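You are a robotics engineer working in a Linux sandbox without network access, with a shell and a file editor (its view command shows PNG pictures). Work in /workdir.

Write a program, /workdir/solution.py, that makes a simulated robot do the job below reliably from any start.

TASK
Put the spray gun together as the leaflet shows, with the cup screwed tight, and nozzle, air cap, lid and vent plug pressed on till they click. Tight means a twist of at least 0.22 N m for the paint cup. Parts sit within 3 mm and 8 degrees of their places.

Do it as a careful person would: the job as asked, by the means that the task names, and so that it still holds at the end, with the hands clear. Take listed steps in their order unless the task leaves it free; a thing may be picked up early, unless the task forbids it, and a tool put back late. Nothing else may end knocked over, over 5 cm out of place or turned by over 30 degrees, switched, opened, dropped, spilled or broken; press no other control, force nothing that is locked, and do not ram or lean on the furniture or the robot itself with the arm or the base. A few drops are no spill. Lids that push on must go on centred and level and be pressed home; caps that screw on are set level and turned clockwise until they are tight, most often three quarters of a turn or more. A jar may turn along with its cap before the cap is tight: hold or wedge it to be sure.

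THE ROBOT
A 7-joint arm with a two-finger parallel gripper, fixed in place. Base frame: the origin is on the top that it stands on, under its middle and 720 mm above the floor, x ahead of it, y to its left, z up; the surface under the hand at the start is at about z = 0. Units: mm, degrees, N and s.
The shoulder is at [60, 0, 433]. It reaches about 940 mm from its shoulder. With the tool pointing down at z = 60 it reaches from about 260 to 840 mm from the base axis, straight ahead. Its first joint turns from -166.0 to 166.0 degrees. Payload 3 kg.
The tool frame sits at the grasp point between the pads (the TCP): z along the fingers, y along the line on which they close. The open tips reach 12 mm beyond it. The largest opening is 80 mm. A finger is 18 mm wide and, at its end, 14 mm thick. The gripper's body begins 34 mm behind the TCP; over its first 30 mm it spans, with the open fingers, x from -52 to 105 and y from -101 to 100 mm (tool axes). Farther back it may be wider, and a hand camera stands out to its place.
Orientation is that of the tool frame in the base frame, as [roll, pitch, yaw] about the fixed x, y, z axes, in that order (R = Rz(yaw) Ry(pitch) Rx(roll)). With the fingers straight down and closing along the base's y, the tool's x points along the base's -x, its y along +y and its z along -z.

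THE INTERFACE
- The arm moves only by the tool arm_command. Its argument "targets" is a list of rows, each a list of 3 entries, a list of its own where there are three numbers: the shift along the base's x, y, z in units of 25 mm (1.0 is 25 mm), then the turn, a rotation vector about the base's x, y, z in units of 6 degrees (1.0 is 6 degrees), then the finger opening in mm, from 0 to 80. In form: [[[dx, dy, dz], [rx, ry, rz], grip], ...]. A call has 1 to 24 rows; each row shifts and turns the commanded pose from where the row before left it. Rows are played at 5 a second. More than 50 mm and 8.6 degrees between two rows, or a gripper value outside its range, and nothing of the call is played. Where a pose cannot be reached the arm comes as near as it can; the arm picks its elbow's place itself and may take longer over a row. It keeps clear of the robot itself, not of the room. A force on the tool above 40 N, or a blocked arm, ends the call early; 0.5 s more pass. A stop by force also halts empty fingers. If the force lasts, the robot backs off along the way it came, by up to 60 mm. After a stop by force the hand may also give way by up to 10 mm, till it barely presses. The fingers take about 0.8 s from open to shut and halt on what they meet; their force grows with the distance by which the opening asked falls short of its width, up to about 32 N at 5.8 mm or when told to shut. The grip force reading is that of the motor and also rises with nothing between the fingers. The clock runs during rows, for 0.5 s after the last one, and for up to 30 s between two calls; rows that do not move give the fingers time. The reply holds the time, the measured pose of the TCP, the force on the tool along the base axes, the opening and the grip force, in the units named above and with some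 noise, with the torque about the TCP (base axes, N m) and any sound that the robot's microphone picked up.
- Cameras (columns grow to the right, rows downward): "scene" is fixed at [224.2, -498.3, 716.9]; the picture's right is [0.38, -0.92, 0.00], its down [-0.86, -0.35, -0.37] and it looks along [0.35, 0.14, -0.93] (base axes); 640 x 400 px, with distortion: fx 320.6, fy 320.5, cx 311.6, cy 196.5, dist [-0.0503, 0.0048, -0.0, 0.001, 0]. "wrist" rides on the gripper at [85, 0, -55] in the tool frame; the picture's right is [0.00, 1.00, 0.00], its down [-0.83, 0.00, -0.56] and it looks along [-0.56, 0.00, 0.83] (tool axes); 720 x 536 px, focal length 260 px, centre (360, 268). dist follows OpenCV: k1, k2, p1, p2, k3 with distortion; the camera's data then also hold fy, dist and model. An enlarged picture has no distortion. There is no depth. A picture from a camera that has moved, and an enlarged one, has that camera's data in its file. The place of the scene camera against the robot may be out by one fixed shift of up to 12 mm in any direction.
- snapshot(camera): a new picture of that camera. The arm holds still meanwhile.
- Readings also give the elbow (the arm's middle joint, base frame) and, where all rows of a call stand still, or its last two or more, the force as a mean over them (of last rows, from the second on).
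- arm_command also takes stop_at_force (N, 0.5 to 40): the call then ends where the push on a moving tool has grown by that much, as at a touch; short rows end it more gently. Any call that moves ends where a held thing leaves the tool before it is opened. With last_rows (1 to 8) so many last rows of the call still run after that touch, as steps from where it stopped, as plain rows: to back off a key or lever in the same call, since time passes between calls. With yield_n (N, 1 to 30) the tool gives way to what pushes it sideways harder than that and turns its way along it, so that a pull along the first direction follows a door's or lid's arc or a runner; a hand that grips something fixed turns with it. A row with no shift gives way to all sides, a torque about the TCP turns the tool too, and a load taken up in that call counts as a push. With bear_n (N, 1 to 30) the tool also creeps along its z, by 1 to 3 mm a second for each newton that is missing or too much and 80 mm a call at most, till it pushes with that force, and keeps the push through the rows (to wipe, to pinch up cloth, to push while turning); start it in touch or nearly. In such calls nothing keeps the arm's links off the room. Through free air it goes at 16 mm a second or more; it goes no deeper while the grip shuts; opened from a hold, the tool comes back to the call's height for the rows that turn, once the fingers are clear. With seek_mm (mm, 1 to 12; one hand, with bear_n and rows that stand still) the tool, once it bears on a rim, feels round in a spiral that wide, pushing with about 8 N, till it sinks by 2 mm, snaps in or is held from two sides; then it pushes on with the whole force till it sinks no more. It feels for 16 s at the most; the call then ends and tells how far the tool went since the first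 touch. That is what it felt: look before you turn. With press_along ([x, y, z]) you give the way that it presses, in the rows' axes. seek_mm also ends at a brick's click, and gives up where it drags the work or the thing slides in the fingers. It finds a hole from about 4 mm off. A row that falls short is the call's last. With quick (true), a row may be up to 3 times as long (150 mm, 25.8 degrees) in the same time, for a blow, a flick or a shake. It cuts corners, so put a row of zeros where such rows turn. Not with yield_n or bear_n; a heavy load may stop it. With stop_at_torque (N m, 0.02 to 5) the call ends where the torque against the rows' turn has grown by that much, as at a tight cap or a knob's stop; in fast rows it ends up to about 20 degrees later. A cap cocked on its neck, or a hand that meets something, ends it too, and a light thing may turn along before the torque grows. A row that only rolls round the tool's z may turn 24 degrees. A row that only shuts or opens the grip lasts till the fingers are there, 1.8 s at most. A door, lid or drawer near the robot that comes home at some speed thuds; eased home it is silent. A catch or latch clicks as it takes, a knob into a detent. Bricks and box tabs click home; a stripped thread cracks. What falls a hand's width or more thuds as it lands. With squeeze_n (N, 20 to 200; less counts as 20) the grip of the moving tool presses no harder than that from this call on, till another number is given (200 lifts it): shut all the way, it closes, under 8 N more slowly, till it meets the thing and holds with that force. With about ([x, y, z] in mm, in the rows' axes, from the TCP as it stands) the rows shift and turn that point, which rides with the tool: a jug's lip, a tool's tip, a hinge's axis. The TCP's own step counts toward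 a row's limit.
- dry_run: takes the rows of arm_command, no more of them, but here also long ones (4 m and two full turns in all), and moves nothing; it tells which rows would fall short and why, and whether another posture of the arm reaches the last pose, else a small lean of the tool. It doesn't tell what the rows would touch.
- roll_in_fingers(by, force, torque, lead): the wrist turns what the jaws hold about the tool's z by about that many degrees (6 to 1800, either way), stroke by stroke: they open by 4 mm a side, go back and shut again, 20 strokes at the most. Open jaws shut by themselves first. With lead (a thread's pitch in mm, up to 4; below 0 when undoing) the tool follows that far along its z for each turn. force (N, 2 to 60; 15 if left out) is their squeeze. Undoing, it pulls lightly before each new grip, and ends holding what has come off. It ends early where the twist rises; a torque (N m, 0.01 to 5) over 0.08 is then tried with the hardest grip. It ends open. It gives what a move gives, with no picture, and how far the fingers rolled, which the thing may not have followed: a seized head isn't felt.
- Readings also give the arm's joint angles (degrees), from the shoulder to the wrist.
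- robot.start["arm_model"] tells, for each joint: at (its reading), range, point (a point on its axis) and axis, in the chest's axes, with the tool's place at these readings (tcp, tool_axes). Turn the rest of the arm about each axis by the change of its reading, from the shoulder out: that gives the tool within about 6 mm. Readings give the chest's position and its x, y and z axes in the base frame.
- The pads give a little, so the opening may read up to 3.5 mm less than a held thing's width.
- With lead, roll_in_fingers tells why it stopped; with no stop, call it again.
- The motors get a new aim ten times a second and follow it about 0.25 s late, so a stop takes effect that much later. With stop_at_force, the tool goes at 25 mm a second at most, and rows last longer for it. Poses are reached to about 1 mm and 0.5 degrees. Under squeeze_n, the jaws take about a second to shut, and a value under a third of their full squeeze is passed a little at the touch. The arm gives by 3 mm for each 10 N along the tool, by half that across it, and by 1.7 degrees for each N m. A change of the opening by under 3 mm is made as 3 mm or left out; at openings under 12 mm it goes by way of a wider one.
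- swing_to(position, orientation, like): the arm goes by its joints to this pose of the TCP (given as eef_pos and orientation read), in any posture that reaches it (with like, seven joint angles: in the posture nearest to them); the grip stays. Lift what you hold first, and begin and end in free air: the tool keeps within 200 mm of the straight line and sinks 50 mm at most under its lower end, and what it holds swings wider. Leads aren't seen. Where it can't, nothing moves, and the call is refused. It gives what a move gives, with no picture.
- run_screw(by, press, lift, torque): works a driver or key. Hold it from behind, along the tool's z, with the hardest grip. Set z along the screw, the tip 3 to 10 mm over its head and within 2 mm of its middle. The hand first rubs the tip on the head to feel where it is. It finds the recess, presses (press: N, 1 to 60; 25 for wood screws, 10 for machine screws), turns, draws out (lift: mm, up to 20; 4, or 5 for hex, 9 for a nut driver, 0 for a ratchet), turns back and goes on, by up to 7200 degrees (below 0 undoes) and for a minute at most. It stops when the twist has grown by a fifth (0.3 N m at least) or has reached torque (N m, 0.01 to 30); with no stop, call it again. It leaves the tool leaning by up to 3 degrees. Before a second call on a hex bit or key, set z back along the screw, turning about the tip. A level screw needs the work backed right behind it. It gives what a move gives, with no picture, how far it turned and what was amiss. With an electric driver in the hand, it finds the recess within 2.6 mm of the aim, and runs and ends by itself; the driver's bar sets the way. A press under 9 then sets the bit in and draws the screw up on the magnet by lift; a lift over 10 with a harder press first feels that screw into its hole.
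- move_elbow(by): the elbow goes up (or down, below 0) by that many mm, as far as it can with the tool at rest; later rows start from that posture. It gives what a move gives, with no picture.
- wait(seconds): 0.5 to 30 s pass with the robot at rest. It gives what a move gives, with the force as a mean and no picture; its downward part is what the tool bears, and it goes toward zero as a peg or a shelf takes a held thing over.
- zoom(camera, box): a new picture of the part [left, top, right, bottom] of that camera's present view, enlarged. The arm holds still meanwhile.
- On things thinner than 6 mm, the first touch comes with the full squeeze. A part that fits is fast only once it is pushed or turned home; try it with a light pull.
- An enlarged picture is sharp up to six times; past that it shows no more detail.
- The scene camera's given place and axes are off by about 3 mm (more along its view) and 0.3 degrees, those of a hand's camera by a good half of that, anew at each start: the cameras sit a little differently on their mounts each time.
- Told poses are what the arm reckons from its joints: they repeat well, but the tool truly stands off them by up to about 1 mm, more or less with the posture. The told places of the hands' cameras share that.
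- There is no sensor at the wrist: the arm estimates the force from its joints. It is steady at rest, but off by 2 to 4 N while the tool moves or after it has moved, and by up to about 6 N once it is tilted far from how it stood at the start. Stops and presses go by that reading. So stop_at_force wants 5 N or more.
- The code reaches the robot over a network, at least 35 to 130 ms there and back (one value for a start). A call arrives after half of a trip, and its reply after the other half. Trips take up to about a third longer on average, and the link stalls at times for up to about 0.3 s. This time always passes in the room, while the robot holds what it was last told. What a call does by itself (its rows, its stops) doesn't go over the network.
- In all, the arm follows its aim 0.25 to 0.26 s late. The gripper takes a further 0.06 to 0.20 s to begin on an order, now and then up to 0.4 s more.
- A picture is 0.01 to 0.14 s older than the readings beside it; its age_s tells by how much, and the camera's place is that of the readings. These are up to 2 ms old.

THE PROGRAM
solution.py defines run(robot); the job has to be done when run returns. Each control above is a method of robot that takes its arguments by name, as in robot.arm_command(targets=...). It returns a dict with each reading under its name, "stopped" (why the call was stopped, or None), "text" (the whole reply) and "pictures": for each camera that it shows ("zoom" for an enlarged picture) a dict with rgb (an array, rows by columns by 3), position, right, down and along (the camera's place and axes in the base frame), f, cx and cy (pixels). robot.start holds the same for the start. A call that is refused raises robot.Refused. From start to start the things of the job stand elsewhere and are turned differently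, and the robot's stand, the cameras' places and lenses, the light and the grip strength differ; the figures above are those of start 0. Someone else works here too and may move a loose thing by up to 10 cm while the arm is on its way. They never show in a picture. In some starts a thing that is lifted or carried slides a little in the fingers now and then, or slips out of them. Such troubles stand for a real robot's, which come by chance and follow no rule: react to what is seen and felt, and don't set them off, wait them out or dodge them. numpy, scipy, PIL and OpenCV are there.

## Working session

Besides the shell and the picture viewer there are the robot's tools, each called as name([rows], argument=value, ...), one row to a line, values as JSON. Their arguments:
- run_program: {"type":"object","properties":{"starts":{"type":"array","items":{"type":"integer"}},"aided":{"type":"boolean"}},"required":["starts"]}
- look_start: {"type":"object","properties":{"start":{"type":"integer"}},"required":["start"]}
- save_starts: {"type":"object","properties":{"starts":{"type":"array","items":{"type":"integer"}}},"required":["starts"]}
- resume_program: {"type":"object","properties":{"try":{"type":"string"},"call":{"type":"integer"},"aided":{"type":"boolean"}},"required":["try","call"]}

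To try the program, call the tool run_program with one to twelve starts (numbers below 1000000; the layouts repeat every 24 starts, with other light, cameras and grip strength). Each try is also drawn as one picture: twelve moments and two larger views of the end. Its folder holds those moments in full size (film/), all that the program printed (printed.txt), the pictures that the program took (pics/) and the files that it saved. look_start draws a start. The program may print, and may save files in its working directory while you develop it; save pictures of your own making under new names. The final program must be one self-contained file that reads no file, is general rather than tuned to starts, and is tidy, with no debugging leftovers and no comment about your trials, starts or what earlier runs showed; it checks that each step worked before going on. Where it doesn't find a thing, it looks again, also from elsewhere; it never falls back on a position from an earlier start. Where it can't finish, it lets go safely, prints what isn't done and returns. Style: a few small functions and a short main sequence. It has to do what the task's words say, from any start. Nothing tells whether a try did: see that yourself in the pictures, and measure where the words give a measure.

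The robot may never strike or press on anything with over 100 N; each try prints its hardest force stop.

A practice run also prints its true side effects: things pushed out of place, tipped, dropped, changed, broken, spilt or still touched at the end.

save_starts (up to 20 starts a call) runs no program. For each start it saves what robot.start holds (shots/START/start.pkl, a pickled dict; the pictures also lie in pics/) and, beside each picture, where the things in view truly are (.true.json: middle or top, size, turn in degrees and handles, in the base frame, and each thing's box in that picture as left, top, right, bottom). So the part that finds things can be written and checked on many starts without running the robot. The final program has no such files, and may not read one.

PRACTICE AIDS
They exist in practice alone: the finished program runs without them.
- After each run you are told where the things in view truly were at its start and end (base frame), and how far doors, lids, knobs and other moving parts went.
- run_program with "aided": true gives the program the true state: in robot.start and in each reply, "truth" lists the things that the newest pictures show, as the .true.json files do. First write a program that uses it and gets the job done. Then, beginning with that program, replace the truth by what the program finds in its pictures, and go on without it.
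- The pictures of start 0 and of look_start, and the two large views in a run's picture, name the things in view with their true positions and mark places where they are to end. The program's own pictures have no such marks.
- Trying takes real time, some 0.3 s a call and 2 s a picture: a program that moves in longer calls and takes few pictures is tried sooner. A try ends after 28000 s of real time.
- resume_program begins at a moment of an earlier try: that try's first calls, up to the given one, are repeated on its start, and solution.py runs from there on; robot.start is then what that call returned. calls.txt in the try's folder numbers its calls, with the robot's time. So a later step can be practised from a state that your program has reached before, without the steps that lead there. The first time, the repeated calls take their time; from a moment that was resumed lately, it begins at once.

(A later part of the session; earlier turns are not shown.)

```bash
cd /workdir; cat src/50_planning.py src/65_handling.py
```

```text
# ---------------------------------------------------------------- choosing how to take and set a part

BACK_OFF = 42.0
LIFT = 14.0
STAND_OFF = 35.0

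# The poses in which a part may be let go, the direction from which it comes, and from how far it is guided.
Goal = namedtuple("Goal", "poses out depth is_seat")
Plan = namedtuple("Plan", "cost tool opening posture held")


def tilt_cost(pose):
    return (angle_between(pose[..., :3, 2], -Z) / 75) ** 2


def backed(tool, distance):
    return tool @ shift((0, 0, -distance))


def hovering(tool):
    return shift(LIFT * Z) @ backed(tool, BACK_OFF)


def least_gaps(room, ways, part, opening, width):
    """For each way (ways, poses, 4, 4), the least clearance of the fingers and of the hand's body along it."""
    fingers = np.vstack([hand_balls(opening)[len(HAND_BALLS):], hand_balls(width)[len(HAND_BALLS):]])
    return [room.tool_gap(ways.reshape(-1, 4, 4), balls, [part.name]).reshape(len(ways), -1).min(1)
            for balls in (fingers, HAND_BALLS)]


def seat_goal(part, seat):
    poses = [seat @ upright(part.seat.proud) @ spin(Z, roll) for roll in part.rolls]
    return Goal(np.array(poses), seat[:3, 2], part.seat.clear, True)


def table_goal(room, bench, part, rest):
    """The goal of laying a part in this pose at rest on the most open spot of the table."""
    spots = carry(bench.gun, grid(np.arange(-420, 421, 20), np.arange(-280, 121, 20), [0]))
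    space = gap_to(room.blocks(["table", part.name]), (spots + 30 * Z)[:, None], np.zeros(1), far=190.0)
    space -= np.maximum(0, np.abs(norm((spots - SHOULDER)[:, :2]) - 490) - 110)
    spot = spots[np.argmax(space)]
    poses = [shift(spot + Z) @ spin(Z, yaw) @ rest @ spin(Z, roll) for yaw in range(0, 360, 30) for roll in (0, 180)]
    return Goal(np.array(poses), Z, 0.0, False)


def ways_to_set(room, part, goal, held, least=0.2):
    """Options (cost, poses) for bringing a held part to its goal and taking the hand away."""
    tools = goal.poses @ inverse(held)
    out = [shift(goal.out * distance) @ tools for distance in np.linspace(goal.depth + STAND_OFF, 0, 5)]
    back = [backed(tools, distance) for distance in (12, 28, BACK_OFF)]
    fingers, body = least_gaps(room, np.stack(out + back, 1), part, part.width + 8, part.width)
    costs = tilt_cost(tools) + np.maximum(0, 1 - fingers / 2) + 2 * np.maximum(0, 1 - body / 10)
    return [(costs[k], [out[0][k], out[2][k], tools[k], back[-1][k]])
            for k in np.flatnonzero((fingers > least) & (body > least + 2))]


def ways_to_take(room, part, pose, gripped, grasps, for_seat):
    """Of grasps that differ only by a shift, those that are free, as (cost, tool pose, opening).

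    The part lies at pose, and the closing fingers bring it to the pose gripped.
    """
    helds = np.array([grasp.held for grasp in grasps])
    tools, skin = gripped @ inverse(helds), carry(pose, part.skin)
    tips = grid([-9, 9], [-part.width / 2 - 17, part.width / 2 + 17], [-7, 12], [1]).T
    good = (tools @ tips)[:, 2].min(1) > skin[:, 2].min() + 0.6
    if for_seat:
        good &= (inverse(helds) @ tips)[:, 2].min(1) > part.band[0] - part.seat.proud
    picked = []
    for k in np.flatnonzero(good):
        if len(picked) < 14 and (norm(helds[picked, :3, 3] - helds[k, :3, 3]) > max(2, part.length / 12)).all():
            picked.append(k)
    picked = [k for k, gap in zip(picked, room.tool_gap(tools[picked], HAND_BALLS, [part.name])) if gap > 2]
    if not picked:
        return []
    tools, costs = tools[picked], np.array([grasps[k].cost for k in picked])
    between = local(tools[0], skin)
    width = max(part.width, 2 * np.abs(between[(np.abs(between[:, 0]) < 12) & (between[:, 2] < 13), 1]).max(initial=0))
    ways = np.stack([backed(tools, distance) for distance in (0, 5, 10, 16, 24, 33)] + [shift(LIFT * Z) @ tools, hovering(tools)], 1)
    hand = hand_balls(width + 1.5)
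    centres = np.einsum("nwij,kj->nwki", ways[:, :6, :3, :3], hand[:, :3]) + ways[:, :6, None, :3, 3]
    own = gap_to(part.blocks(pose), centres.reshape(len(tools), -1, 3), np.tile(hand[:, 3], 6), far=1.0)
    carried = np.array([room.tool_gap(way[-2:], part.balls(helds[k]), [part.name]).min() for k, way in zip(picked, ways)])
    found = []
    for opening, extra in ((min(80.0, width + 12), 0.0), (width + 5, 1.0)):
        fingers, body = least_gaps(room, ways, part, opening, part.width)
        beside = least_gaps(room, shift(3 * Z) @ ways[:, :4], part, opening, part.width)[0]
        total = (costs + extra + np.maximum(0, 1 - fingers / 1.5) + 3 * np.maximum(0, 1 - beside / 3.5)
                 + 3 * np.maximum(0, 1 - body / 12))
        free = (fingers > 0.5) & (body > 2) & (own > 0.5) & (carried > 0) & (width < 75)
        found += [(total[k], tools[k], opening) for k in np.flatnonzero(free)]
    return sorted(found, key=lambda way: way[0])


def within_reach(tool):
    wrist = local(tool, SHOULDER) + WRIST_TO_TCP[2] * Z
    return np.hypot(norm(wrist[:2]) + WRIST_TO_TCP[0], wrist[2]) < norm(UPPER_ARM) + norm(FOREARM) + 12


def attitudes(part, pose, loose):
    """(cost, lean, gripped pose) for each way of setting the hand over a part, the likeliest first.

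    With loose, the fingers may also come down askew or off centre, and turn or push the part as they shut.
    """
    standing = abs(pose[2, 2]) > 0.99
    level = pose if standing else frame(pose[:3, 3], pose[:3, 2], np.cross(Z, pose[:3, 2]))
    poses = [(0.0, level @ spin(Z, roll)) for roll in range(0, 360, 10 if standing else 5)]
    if loose:
        middle = carry(pose, Z * sum(part.band[:2]) / 2)
        askew = [(abs(skew) / 20, shift(middle) @ spin(Z, skew) @ shift(-middle) @ level @ spin(Z, roll))
                 for skew in range(-90, 91, 15) for roll in (0, 180)]
        poses += [(cost + abs(offset) / 6, turned @ shift(offset * X))
                  for cost, turned in (poses if standing else askew) for offset in (0, -15, 15, -28, 28) if cost or offset]
    found = []
    for lean, grasps in part.grasps.items():
        release = inverse(grasps[0].held)
        for cost, gripped in poses:
            tool = gripped @ release
            if tool[2, 2] < -0.2 and abs(tool[2, 1]) < 0.7 and within_reach(tool):
                found.append((cost + abs(lean - part.lean) / 40 + tilt_cost(tool) + 3 * abs(tool[2, 1]), lean, gripped))
    return sorted(found, key=lambda attitude: attitude[0])


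def plan_taking(arm, part, pose, goal, loose=False):
    """The best ways to take a part so that it can also be brought to the goal."""
    plans, setting, enough = [], {}, np.inf
    for base, lean, gripped in attitudes(part, pose, loose):
        if base > enough:
            break
        for cost, tool, opening in ways_to_take(arm.room, part, pose, gripped, part.grasps[lean], goal.is_seat)[:3]:
            reached = arm.choose([(base + cost, [hovering(tool), backed(tool, 20), tool])], hand_balls(80))
            if not reached:
                break
            held = inverse(tool) @ (pose if part is CAP and not loose else gripped)
            key = tuple(np.round(held[:3] * [10, 10, 10, 0.3]).ravel())
            if key not in setting:
                set_down = arm.choose(ways_to_set(arm.room, part, goal, held), hand_balls(part.width), effort=3)
                setting[key] = set_down[0][0] if set_down else np.inf
            if np.isfinite(setting[key]):
                plans.append(Plan(reached[0][0] + setting[key], tool, opening, reached[0][2], held))
                enough = min(enough, reached[0][0] - min(cost, 3.5) - 0.2)
                break
    return sorted(plans, key=lambda plan: plan.cost)


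# ---------------------------------------------------------------- taking parts and laying them down

def rest_for(part, pose):
    """The poses at rest in which to lay a part down: as it lies if that will do, else those nearer to how it goes on."""
    def off(rest):
        return abs(angle_between(rest[:3, 2], Z) - angle_between(part.seat.pose[:3, 2], Z))

    same = min(part.rests, key=lambda rest: abs(rest[2, 2] - pose[2, 2]))
    better = sorted((rest for rest in part.rests if off(rest) < off(same) - 15), key=off, reverse=True)
    return [same] if same[2, 2] > -0.7 else better + [same]


def choose_taking(job, part):
    """Plans for taking a loose part, and the goal to lay it at first if it cannot well go straight on the gun."""
    pose = job.loose[part]
    direct = plan_taking(job.arm, part, pose, seat_goal(part, job.seat(part)))
    if direct and direct[0].cost < 8:
        return direct, None
    for rest in rest_for(part, pose):
        goal = table_goal(job.room, job.bench, part, rest)
        moves = plan_taking(job.arm, part, pose, goal, loose=True)
        if moves and (not direct or moves[0].cost < direct[0].cost - 3):
            return moves, goal
    if not direct:
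        raise Trouble("there is no way to take it")
    return direct, None


def hover(arm, plans):
    """Bring the open hand over a part, by the first plan that the arm can get to."""
    arm.grip(80)
    for plan in plans[:4]:
        try:
            arm.travel(hovering(plan.tool), plan.posture)
            return plan
        except Trouble as trouble:
            problem = trouble
    raise problem


def carried_along(part, before, after):
    """The shift and turn on the table that take a part from one pose to the other."""
    start, end = part.middle(before), part.middle(after)
    lying = abs(before[2, 2]) < 0.97
    turn = np.degrees(np.arctan2(np.cross(before[:3, 2], after[:3, 2])[2], before[:2, 2] @ after[:2, 2])) if lying else 0.0
    return shift([end[0], end[1], start[2]]) @ spin(Z, turn) @ shift(-start)


def close_on(job, part, plan):
    """Go down on a part from above it, shut the fingers and lift it."""
    arm, tool = job.arm, plan.tool
    arm.grip(plan.opening)
    arm.move(backed(tool, 24), stop_at_force=12)
    arm.move(backed(tool, 5), step=5, stop_at_force=8)
    arm.settle(backed(tool, 5))
    arm.line(backed(arm.aim, -5), step=1.7, stop_at_force=7)
    if norm(arm.pose[:3, 3] - tool[:3, 3]) > 3:
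        raise Trouble("the fingers met something")
    arm.grip(0)
    arm.rest()
    arm.part, arm.held = part, shift([1, 0, 1] * local(arm.pose, tool[:3, 3])) @ plan.held
    job.forget(part)
    arm.move(shift(LIFT * Z) @ tool, step=5)
    arm.move(hovering(tool), step=15)


def take(job, part):
    """Take a loose part; gives the goal at which to lay it down first, if any."""
    plans, goal = choose_taking(job, part)
    for _ in range(4):
        pose = job.loose[part]
        plan = hover(job.arm, plans)
        look_before_taking(job, part)
        seen = job.loose[part]
        change = carried_along(part, pose, seen)
        tool = change @ plan.tool
        expected = change @ pose
        fingers, body = least_gaps(job.room, np.array([[backed(tool, back) for back in (0, 8, 20)]]), part, plan.opening, part.width)
        if (norm(part.middle(seen) - part.middle(pose)) < 6 and angle_between(seen[:3, 2], pose[:3, 2]) < 8
                and (part is not CAP or norm(np.cross(seen[:3, 0], expected[:3, 0])) < 0.1) and fingers > 0.2 and body > 1):
            close_on(job, part, plan._replace(tool=tool))
            return goal
        plans, goal = choose_taking(job, part)
    raise Trouble("it does not hold still")


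def let_go(job, known):
    """Open the fingers, note where the part is left, and take the hand away."""
    arm, part = job.arm, job.arm.part
    job.note(part, arm.pose @ arm.held, known)
    arm.part = None
    arm.grip(min(80, arm.width + 9))
    arm.move(backed(arm.pose, BACK_OFF), step=11)
    arm.grip(80)


def lay_down(job, goal=None):
    """Lay the part in the hand gently on an open spot of the table."""
    arm, part = job.arm, job.arm.part
    goals = [goal] if goal else []
    goals += [table_goal(job.room, job.bench, part, rest) for rest in sorted(part.rests, key=lambda rest: -rest[2, 2] * (part.lean >= 0))]
    for drop in (0, 4, 10, 25):
        for goal in goals:
            options = ways_to_set(job.room, part, goal._replace(poses=shift(drop * Z) @ goal.poses), arm.held)
            if arm.choose(options, effort=1):
                tool = options[arm.go_to_best(options)][1][2]
                arm.move(shift(6 * Z) @ tool, step=5, stop_at_force=10)
                arm.line(shift(-1.5 * Z) @ tool, step=1.5, stop_at_force=6)
                let_go(job, job.loose)
                return
    raise Trouble("there is no way to lay it down")


def can_go_on(job, part):
    """Whether the fingers hold the part across its band, in a way that lets it go on the gun."""
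    arm = job.arm
    if abs(arm.width - part.width + 0.7) > 3 or abs(arm.held[1, 2]) > 0.12:
        return False
    return bool(arm.choose(ways_to_set(job.room, part, seat_goal(part, job.seat(part)), arm.held, least=-2), effort=1))


def check_grip(job):
    if job.arm.part and job.arm.width < 3:
        job.last_seen[job.arm.part], job.arm.part = job.arm.pose[:3, 3], None
        raise Trouble("it is not in the fingers")


def fetch(job, part):
    """Get a part into the fingers so that it can go on the gun."""
    for _ in range(5):
        goal = None
        if not job.arm.part:
            survey(job, [part])
            if part not in job.loose:
                raise Trouble("it was not found")
            goal = take(job, part)
            check_grip(job)
        if look_in_hand(job) and not goal and can_go_on(job, part):
            return
        lay_down(job, goal)
        seen = look_closely(job, part, job.loose[part])
        job.note(part, seen.pose, job.loose) if seen else job.forget(part)
    raise Trouble("it could not be taken the right way")
```

```bash
cd /workdir; cat src/60_looking.py src/70_assembling.py src/80_main.py
```

```text
# ---------------------------------------------------------------- looking at the work

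GOOD_FIT = 0.5


class Job:
    """The arm, and what is known of the work: the poses of the loose parts and of those on the gun."""

    def __init__(self, robot):
        self.room = Room(robot.start["pictures"]["scene"]["position"])
        self.arm = Arm(robot, self.room)
        self.bench = None
        self.loose, self.mounted, self.last_seen = {}, {}, {}

    def seat(self, part):
        return self.bench.gun @ part.seat.pose

    def forget(self, part):
        for known in (self.loose, self.mounted):
            known.pop(part, None)
        self.room.things.pop(part.name, None)

    def note(self, part, pose, known):
        self.forget(part)
        known[part], self.last_seen[part] = pose, part.middle(pose)
        self.room.things[part.name] = part.blocks(pose)

    def covers(self, *without):
        """The blocks that can hide things on the table."""
        return self.room.blocks(["table", "fixtures", "wall", *(part.name for part in [*self.loose, *without])])

    def assembly(self, without):
        """The lathes of the gun and of the parts on it, in the gun's frame."""
        return GUN.lathes + [lathe.at(inverse(self.bench.gun) @ pose) for part, pose in self.mounted.items()
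                             if part is not without for lathe in part.shape.lathes]


def go_to_view(arm, points, distance, covers=(), weights=None, tilt=0.0):
    """Bring the hand camera to where it looks down on the points at about that tilt, with little in the way."""
    target, options = (points.min(0) + points.max(0)) / 2, []
    for slant, side in [(0, 0)] + [(slant, side) for slant in (15, 30, 45, 60) for side in range(0, 360, 30)]:
        look = carry(spin(heading(side), slant), -Z)
        hidden = np.average(shadowed(target - look * distance, points, covers), weights=weights)
        options += [(abs(slant - tilt) / 15 + 12 * hidden, [tool_for_view(target, look, heading(up), distance)])
                    for up in range(0, 360, 30)]
    gaps = arm.room.tool_gap(np.array([poses[0] for _, poses in options]), arm.balls())
    arm.go_to_best([option for option, gap in zip(options, gaps) if gap > 12])


def calibrate_camera(arm):
    """Find how the hand camera really sits on the tool, from the finger pads."""
    for _ in range(3):
        mount, share = mount_from_pads(arm.picture(carry(arm.pose, grid([-9, 9], [-56, 56], [-8, 12]))))
        if share > 0.6:
            arm.mount = mount
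            return
        arm.line(arm.pose @ spin(Z, 25))


def find_gun(arm):
    """The rough pose of the gun: glimpsed from afar, and confirmed from above."""
    pictures = [Picture(shot) for shot in arm.robot.start["pictures"].values()]
    for bearing in (0, 50, -50, 100, -100, 0):
        glimpses = sorted((matches[0] for picture in pictures for matches in gun_sightings(picture)), key=lambda seen: -seen.score)
        for glimpse in [seen for seen in glimpses if seen.score > 0.15 and norm(seen.pose[:3, 3]) < 950][:3]:
            around = glimpse.pose[:3, 3] + grid([-130, 130], [-130, 130], [110])
            go_to_view(arm, around, 330)
            picture = arm.picture(around)
            found = [confirmed(matches, GUN, picture, (5, 5, 0.5, 0.05, 0.05, 6), 7) for matches in gun_sightings(picture)[:3]]
            if found and max(seen.share for seen in found) > 0.45:
                return max(found, key=lambda seen: seen.share).pose
        go_to_view(arm, 480 * heading(bearing)[None], 560)
        pictures = [arm.picture(), Picture(arm.call("snapshot", camera="scene")["pictures"]["scene"])]
    raise Trouble("the gun was not found")


def measure_gun(job):
    """Measure the gun closely, from three sides of one place above it."""
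    arm, gun, pictures = job.arm, job.bench.gun, []
    above = frame(carry(gun, 215 * Z), -Z, gun[:3, 0])
    options = [(abs(start) % 90 / 45, [above @ spin(Z, start + turn) for turn in range(-90, 91, 30)]) for start in range(0, 360, 45)]
    options = [option for option in options if job.room.tool_gap(np.array(option[1]), arm.balls()).min() > 10]
    for pose in options[arm.go_to_best(options)][1][::3]:
        arm.move(pose, turn=20)
        pictures.append(arm.picture(carry(gun, grid([-100, 50], [-18, 18], [110, 162]))))
    gun, share = fit(GUN, gun, pictures, (3, 3, 2, 0.05, 0.05, 2), 4)
    if share < 0.45:
        raise Trouble("the gun could not be measured")
    job.bench = Bench(job.room, gun)


def measure_leaflet(job):
    """Take the colour of the table, and find the leaflet, which stands somewhere behind the gun."""
    arm, gun = job.arm, job.bench.gun
    job.room.things["leaflet"] = [box(gun @ shift((0, 90, 0)) @ spin(X, -27), (-330, 0, 0), (330, 200, 305))]
    table = carry(gun, grid(np.arange(-450, 450, 15), np.arange(-280, 120, 15), [0]))
    for tilt in (0, 25, 40):
        go_to_view(arm, carry(gun, grid([-250, 0, 250], [-100, 200], [0])), 520, tilt=tilt)
        picture = arm.picture()
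        columns, rows = picture.project(table[picture.shows(table, STAND)]).astype(int).T
        arm.table_colour = picture.table_colour = np.median(picture.rgb[rows, columns], 0)
        leaflet = find_leaflet(picture, gun)
        if leaflet.score > 0.3:
            job.room.things["leaflet"] = leaflet_blocks(leaflet.pose)
            return


def identify(job, picture, parts):
    """Note those of the parts that a picture shows; what looks like two of them goes to the better match."""
    found = [(seen, part) for part in parts for seen in part_sightings(picture, part, job.bench, job.covers())]
    for seen, part in sorted(found, key=lambda pair: -pair[0].score):
        taken = any(norm(other.middle(pose) - part.middle(seen.pose)) < 0.8 * max(other.radius, part.radius)
                    for other, pose in job.loose.items())
        if seen.score > 0.42 and part not in job.loose and not taken:
            seen = seen if seen.score > 0.64 else look_closely(job, part, seen.pose)
            if seen:
                job.note(part, seen.pose, job.loose)


def look_closely(job, part, pose):
    """Look for a part round a pose, from near by and from more than one side if need be."""
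    for tilt in (10, 40):
        go_to_view(job.arm, carry(pose, part.skin), 200, job.covers(part), tilt=tilt)
        seen = best_sighting(job, part, job.arm.picture(part.corners(pose, 25)))
        if seen.score > 0.52:
            return seen
    return None


def best_sighting(job, part, picture):
    others = [block for other, pose in job.loose.items() if other is not part for block in other.blocks(pose)]
    found = part_sightings(picture, part, job.bench, job.covers(part) + others)
    return found[0] if found else Sighting(0.0, BASE)


def survey(job, parts):
    """Look over the table, the likeliest stretches first, till the parts are found."""
    plan = grid(np.arange(-630, 661, 30), np.arange(-370, 421, 30), [12])
    spots = carry(job.bench.gun, plan)
    worth = np.where((np.abs(plan[:, 0]) < 470) & (plan[:, 1] > -290) & (plan[:, 1] < 200), 1.0, 0.1)
    for part in set(parts) & set(job.last_seen):
        worth += 8 * (norm((spots - job.last_seen[part])[:, :2]) < 130)
    worth *= ~shadowed(carry(job.bench.gun, (0, -100, 500)), spots, job.room.things["leaflet"] + STAND[1:])
    nearby = norm(spots[:, None] - spots) < 230
    for _ in range(16):
        missing = [part for part in parts if part not in job.loose]
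        if not missing:
            return
        near = nearby[np.argmax(nearby @ worth)]
        try:
            go_to_view(job.arm, spots[near], 440, job.covers(), worth[near] ** 2)
            picture = job.arm.picture(spots[near])
            worth[picture.shows(spots, job.covers())] *= 0.1
            identify(job, picture, missing)
        except Trouble as trouble:
            print("A view was left out:", trouble)
        worth[near] *= 0.7


def best_fit(shape, guesses, picture, slack, reach, **options):
    return max((fit(shape, guess, [picture], slack, reach, **options) for guess in guesses), key=lambda found: found[1])


def look_before_taking(job, part):
    """Bring the pose of a loose part up to date, with the hand right over it."""
    arm, pose = job.arm, job.loose[part]
    rolls = [pose @ spin(Z, roll) for roll in (range(0, 180, 20) if part is CAP else [0])]
    seen, share = best_fit(part.shape, rolls, arm.picture(part.corners(pose, 6)), (2, 2, 0.3, 1, 1, 4), 3.5, covers=job.covers(part))
    if share < GOOD_FIT:
        around = best_sighting(job, part, arm.picture(part.corners(pose, 45)))
        if around.score < 0.5:
            job.forget(part)
            raise Trouble("it is no longer where it was")
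        seen = around.pose
    job.note(part, seen, job.loose)


def look_in_hand(job):
    """Measure how the part sits in the fingers; tells whether it could be made out."""
    arm, part = job.arm, job.arm.part
    pose, covers = arm.pose @ arm.held, job.room.things["gun"]
    picture = arm.picture(part.corners(pose, 6))
    seen, share = fit(part.shape, pose, [picture], (1, 0.5, 1, 1, 6, 1), 2.5, covers, axes=arm.pose)
    if share < GOOD_FIT or norm(part.middle(seen) - part.middle(pose)) > 1.5:
        pivot = arm.pose @ shift(PAD_MIDDLE)
        guesses = [pivot @ shift(slide) @ spin(Y, turn) @ inverse(pivot) @ pose for turn in (0, -15, 15, -35, 35)
                   for slide in (0 * Z, 5 * Z, -5 * Z, 5 * X, -5 * X)]
        seen, share = best_fit(part.shape, guesses + [seen], picture, (3, 1, 3, 3, 10, 3), 3.5, covers=covers,
                               size_doubt=0.012, axes=arm.pose)
    if share > 0.4:
        arm.held = inverse(arm.pose) @ seen
    return share > 0.4


def look_at_seat(job, part):
    """The seat of a part as the hand camera sees it from where it is, and the picture that shows it."""
    arm, gun, seat = job.arm, job.bench.gun, job.seat(part)
    picture = arm.picture(carry(seat, grid([-30, 30], [-30, 30], [-30, part.length + 10])))
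    covers = part.blocks(arm.pose @ arm.held if arm.part else job.mounted.get(part, seat))
    aside = 0.3 + angle_between(arm.pose[:3, 2], -Z) / 120
    shape = Shape(job.assembly(part), blocks=GUN.blocks)
    seen, share = fit(shape, gun, [picture], (aside, aside, 0.8, 0.03, 0.03, 0.1), 2.2, covers)
    return (seen @ part.seat.pose if share > 0.3 else seat), picture


def look_on_gun(job, part):
    """The pose of a part on the gun, relative to its seat, or None if it is not seen there."""
    seat, picture = look_at_seat(job, part)
    fitted = []
    for proud in np.arange(0, part.seat.meets + 1, 3):
        screens = [lathe.at(inverse(part.seat.pose @ upright(proud))) for lathe in job.assembly(part)]
        shape = Shape(part.shape.lathes, screens=screens)
        fitted.append((*fit(shape, seat @ upright(proud), [picture], (0.4, 0.4, 2, 3, 3, 4), 2.2, axes=seat), shape))
    pose, share, shape = max(fitted, key=lambda found: found[1])
    colour = coloured(picture, part, shape, pose)
    return inverse(seat) @ pose if share > 0.55 and colour > 0.1 or share > 0.35 and colour > 0.5 else None


# ---------------------------------------------------------------- putting parts on the gun

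TIGHT = 0.33
PITCH = 1.5


def feel_in(job, part, seat, seek):
    """Push the part in the fingers into its socket, feeling round for it if need be; tells whether it will stay."""
    arm, inward = job.arm, -seat[:3, 2]

    def proud():
        return local(seat, (arm.pose @ arm.held)[:3, 3])[2]

    arm.line(shift(inward * (part.seat.clear - part.seat.meets)) @ arm.aim, step=4, stop_at_force=7)
    arm.push(inward, 8, proud() + 4)
    if proud() > part.seat.stays + 0.7 * bool(part.press):
        arm.bear(inward, 10, seek_mm=seek)
    for force in (15, 21, 27) if part.press else [0]:
        if force:
            arm.push(inward, force)
        check_grip(job)
        seen = look_on_gun(job, part)
        left = proud() if seen is None else seen[2, 3]
        if left < part.seat.stays or left > part.seat.meets - 1.2:
            break
    return left < part.seat.stays


def put_on(job, part):
    """Bring the part in the fingers to its socket, put it in as far as the grip can, and let go."""
    arm, seat = job.arm, job.seat(part)
    options = ways_to_set(job.room, part, seat_goal(part, seat), arm.held, least=-2)
    roll = inverse(seat @ upright(part.seat.proud)) @ options[arm.go_to_best(options)][1][2] @ arm.held

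    def tool_at(distance):
        return seat @ upright(distance) @ roll @ inverse(arm.held)

    for seek in (2.5, 4.0, 6.0):
        arm.move(tool_at(part.seat.clear + 7), step=10)
        before = arm.held
        if not look_in_hand(job) or norm(difference(before, arm.held)[1]) > 14:
            raise Trouble("it has slipped in the fingers")
        seat, _ = look_at_seat(job, part)
        arm.move(tool_at(part.seat.clear + 2), step=4)
        arm.settle(tool_at(part.seat.clear + 2))
        if feel_in(job, part, seat, seek):
            let_go(job, job.mounted)
            return
    arm.move(tool_at(part.seat.clear + STAND_OFF), step=10)
    raise Trouble("it does not go into its socket")


def press_home(job, part):
    """Press a part home with the fingers: with their tips from above, with their sides along the barrel."""
    arm, seat, (face, opening, clicks) = job.arm, job.seat(part), part.press
    out = seat[:3, 2]
    if out[2] > 0.5:
        touches = [frame(carry(seat, (face + 12) * Z), -Z, heading(yaw)) for yaw in range(0, 360, 15)]
    else:
        touches = [frame(carry(seat, (face + 8.8) * Z) + 3.2 * Z, -Z, side * out) for side in (1, -1)]
    start = local(seat, job.mounted[part][:3, 3])[2] + 7
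    ways = [[shift(out * (start + 10) + 30 * Z) @ touch, shift(out * start) @ touch, touch] for touch in touches]
    fingers, body = least_gaps(job.room, np.array(ways), part, opening, opening)
    options = [(max(0, 1 - gap / 10), way) for way, gap, near in zip(ways, body, fingers) if gap > 2 and near > 0]
    above, near, touch = options[arm.go_to_best(options)][1]
    arm.grip(opening)
    arm.move(shift(out * 10) @ near, step=15)
    arm.move(near, step=5)
    arm.settle(near)
    arm.push(-out, 7, start + 3)
    for force in (24, 32, 38) if clicks else (16, 24, 32):
        arm.push(-out, force)
        short = (arm.pose[:3, 3] - touch[:3, 3]) @ out
        if short < -2.5 or ("snap" in arm.heard if clicks else short < 1.0):
            break
    arm.move(shift(out * 10) @ near, step=8)
    arm.move(above)
    arm.grip(80)
    return abs(short) < (2.5 if "snap" in arm.heard else 1.3)


def screw_tight(job, part):
    """Take the cup from above and turn it clockwise till the twist says that it is tight."""
    arm, pose = job.arm, job.mounted[part]
    top = frame(carry(job.seat(part), (local(job.seat(part), pose[:3, 3])[2] + 72) * Z), -Z)
    options = [(0.0, [shift(45 * Z) @ top @ spin(Z, start)] + [top @ spin(Z, start + turn) for turn in range(0, 121, 30)])
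               for start in range(0, 360, 30)]
    arm.move(options[arm.go_to_best(options)][1][1], step=5, stop_at_force=10)
    arm.grip(0)
    arm.bear(-Z, 5)
    for _ in range(6):
        stopped = arm.call("roll_in_fingers", by=720, force=30, torque=TIGHT, lead=PITCH)["stopped"]
        arm.aim, arm.opening = arm.pose, 80.0
        if stopped:
            break
    arm.rest()
    arm.move(frame(arm.pose[:3, 3] + 55 * Z, -Z, arm.pose[:3, 0]), step=11)
    return "torque asked for" in (stopped or "")


def is_home(job, part):
    """Look at a part on the gun, and tell whether it sits on its seat."""
    seen = look_on_gun(job, part)
    if seen is None:
        job.forget(part)
        raise Trouble("it is not on the gun")
    job.note(part, job.seat(part) @ seen, job.mounted)
    return abs(seen[2, 3]) < (1.3 if part is SEAL else 2.0) and angle_between(seen[:3, 2], Z) < 6


def make_fast(job, part):
    """Press or screw a part that is on the gun home, and see that it is."""
    clicked = "snap" in job.arm.heard or not part.press or not part.press.clicks
    if not is_home(job, part) or not clicked or part is CUP:
        fast = screw_tight(job, part) if part is CUP else part.press and press_home(job, part)
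        if not is_home(job, part) or not fast:
            raise Trouble("it is not home")
    job.note(part, job.seat(part), job.mounted)


def get_clear(job):
    """After trouble, take the hand back out into free air."""
    arm = job.arm
    if arm.part and arm.width < 3:
        job.last_seen[arm.part], arm.part = arm.pose[:3, 3], None
    balls = arm.balls()
    ways = [shift(30 * direction) for direction in (-arm.pose[:3, 2], Z, job.bench.gun[:3, 0])]
    gaps = [job.room.tool_gap(np.array([arm.pose, shift(way[:3, 3] / 3) @ arm.pose, way @ arm.pose]), balls) for way in ways]
    if gaps[0][0] < 12:
        arm.line(ways[np.argmax([gap[1:].sum() for gap in gaps])] @ arm.pose, step=5, stop_at_force=15)


def assemble(job, part):
    """Put one part on and make it fast, trying again as long as there is hope."""
    job.arm.heard = ""
    for _ in range(7):
        try:
            if part not in job.mounted:
                fetch(job, part)
                job.arm.heard = ""
                put_on(job, part)
            make_fast(job, part)
            return
        except Trouble as trouble:
            print(f"Trouble with the {part.name}: {trouble}.")
            get_clear(job)
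    raise Trouble(f"the {part.name} would not go on")


# ---------------------------------------------------------------- the job

def learn_bench(job):
    calibrate_camera(job.arm)
    job.bench = Bench(job.room, find_gun(job.arm))
    measure_leaflet(job)
    measure_gun(job)
    survey(job, PARTS)


def leave(job):
    """Lay down what is still in the fingers, and lift the open hand clear of the work."""
    arm = job.arm
    try:
        if arm.part:
            lay_down(job)
        arm.grip(80)
        if job.bench:
            go_to_view(arm, carry(job.bench.gun, [(0, -60, 150)]), 330)
    except Trouble as trouble:
        print(f"The hand could not be parked: {trouble}.")


def run(robot):
    job, left = Job(robot), list(PARTS)
    try:
        learn_bench(job)
        while left:
            assemble(job, left[0])
            print(f"The {left.pop(0).name} is on.")
    except Trouble as trouble:
        print(f"Stopped, as {trouble}. Not done: {', '.join(part.name for part in left)}.")
    leave(job)
```

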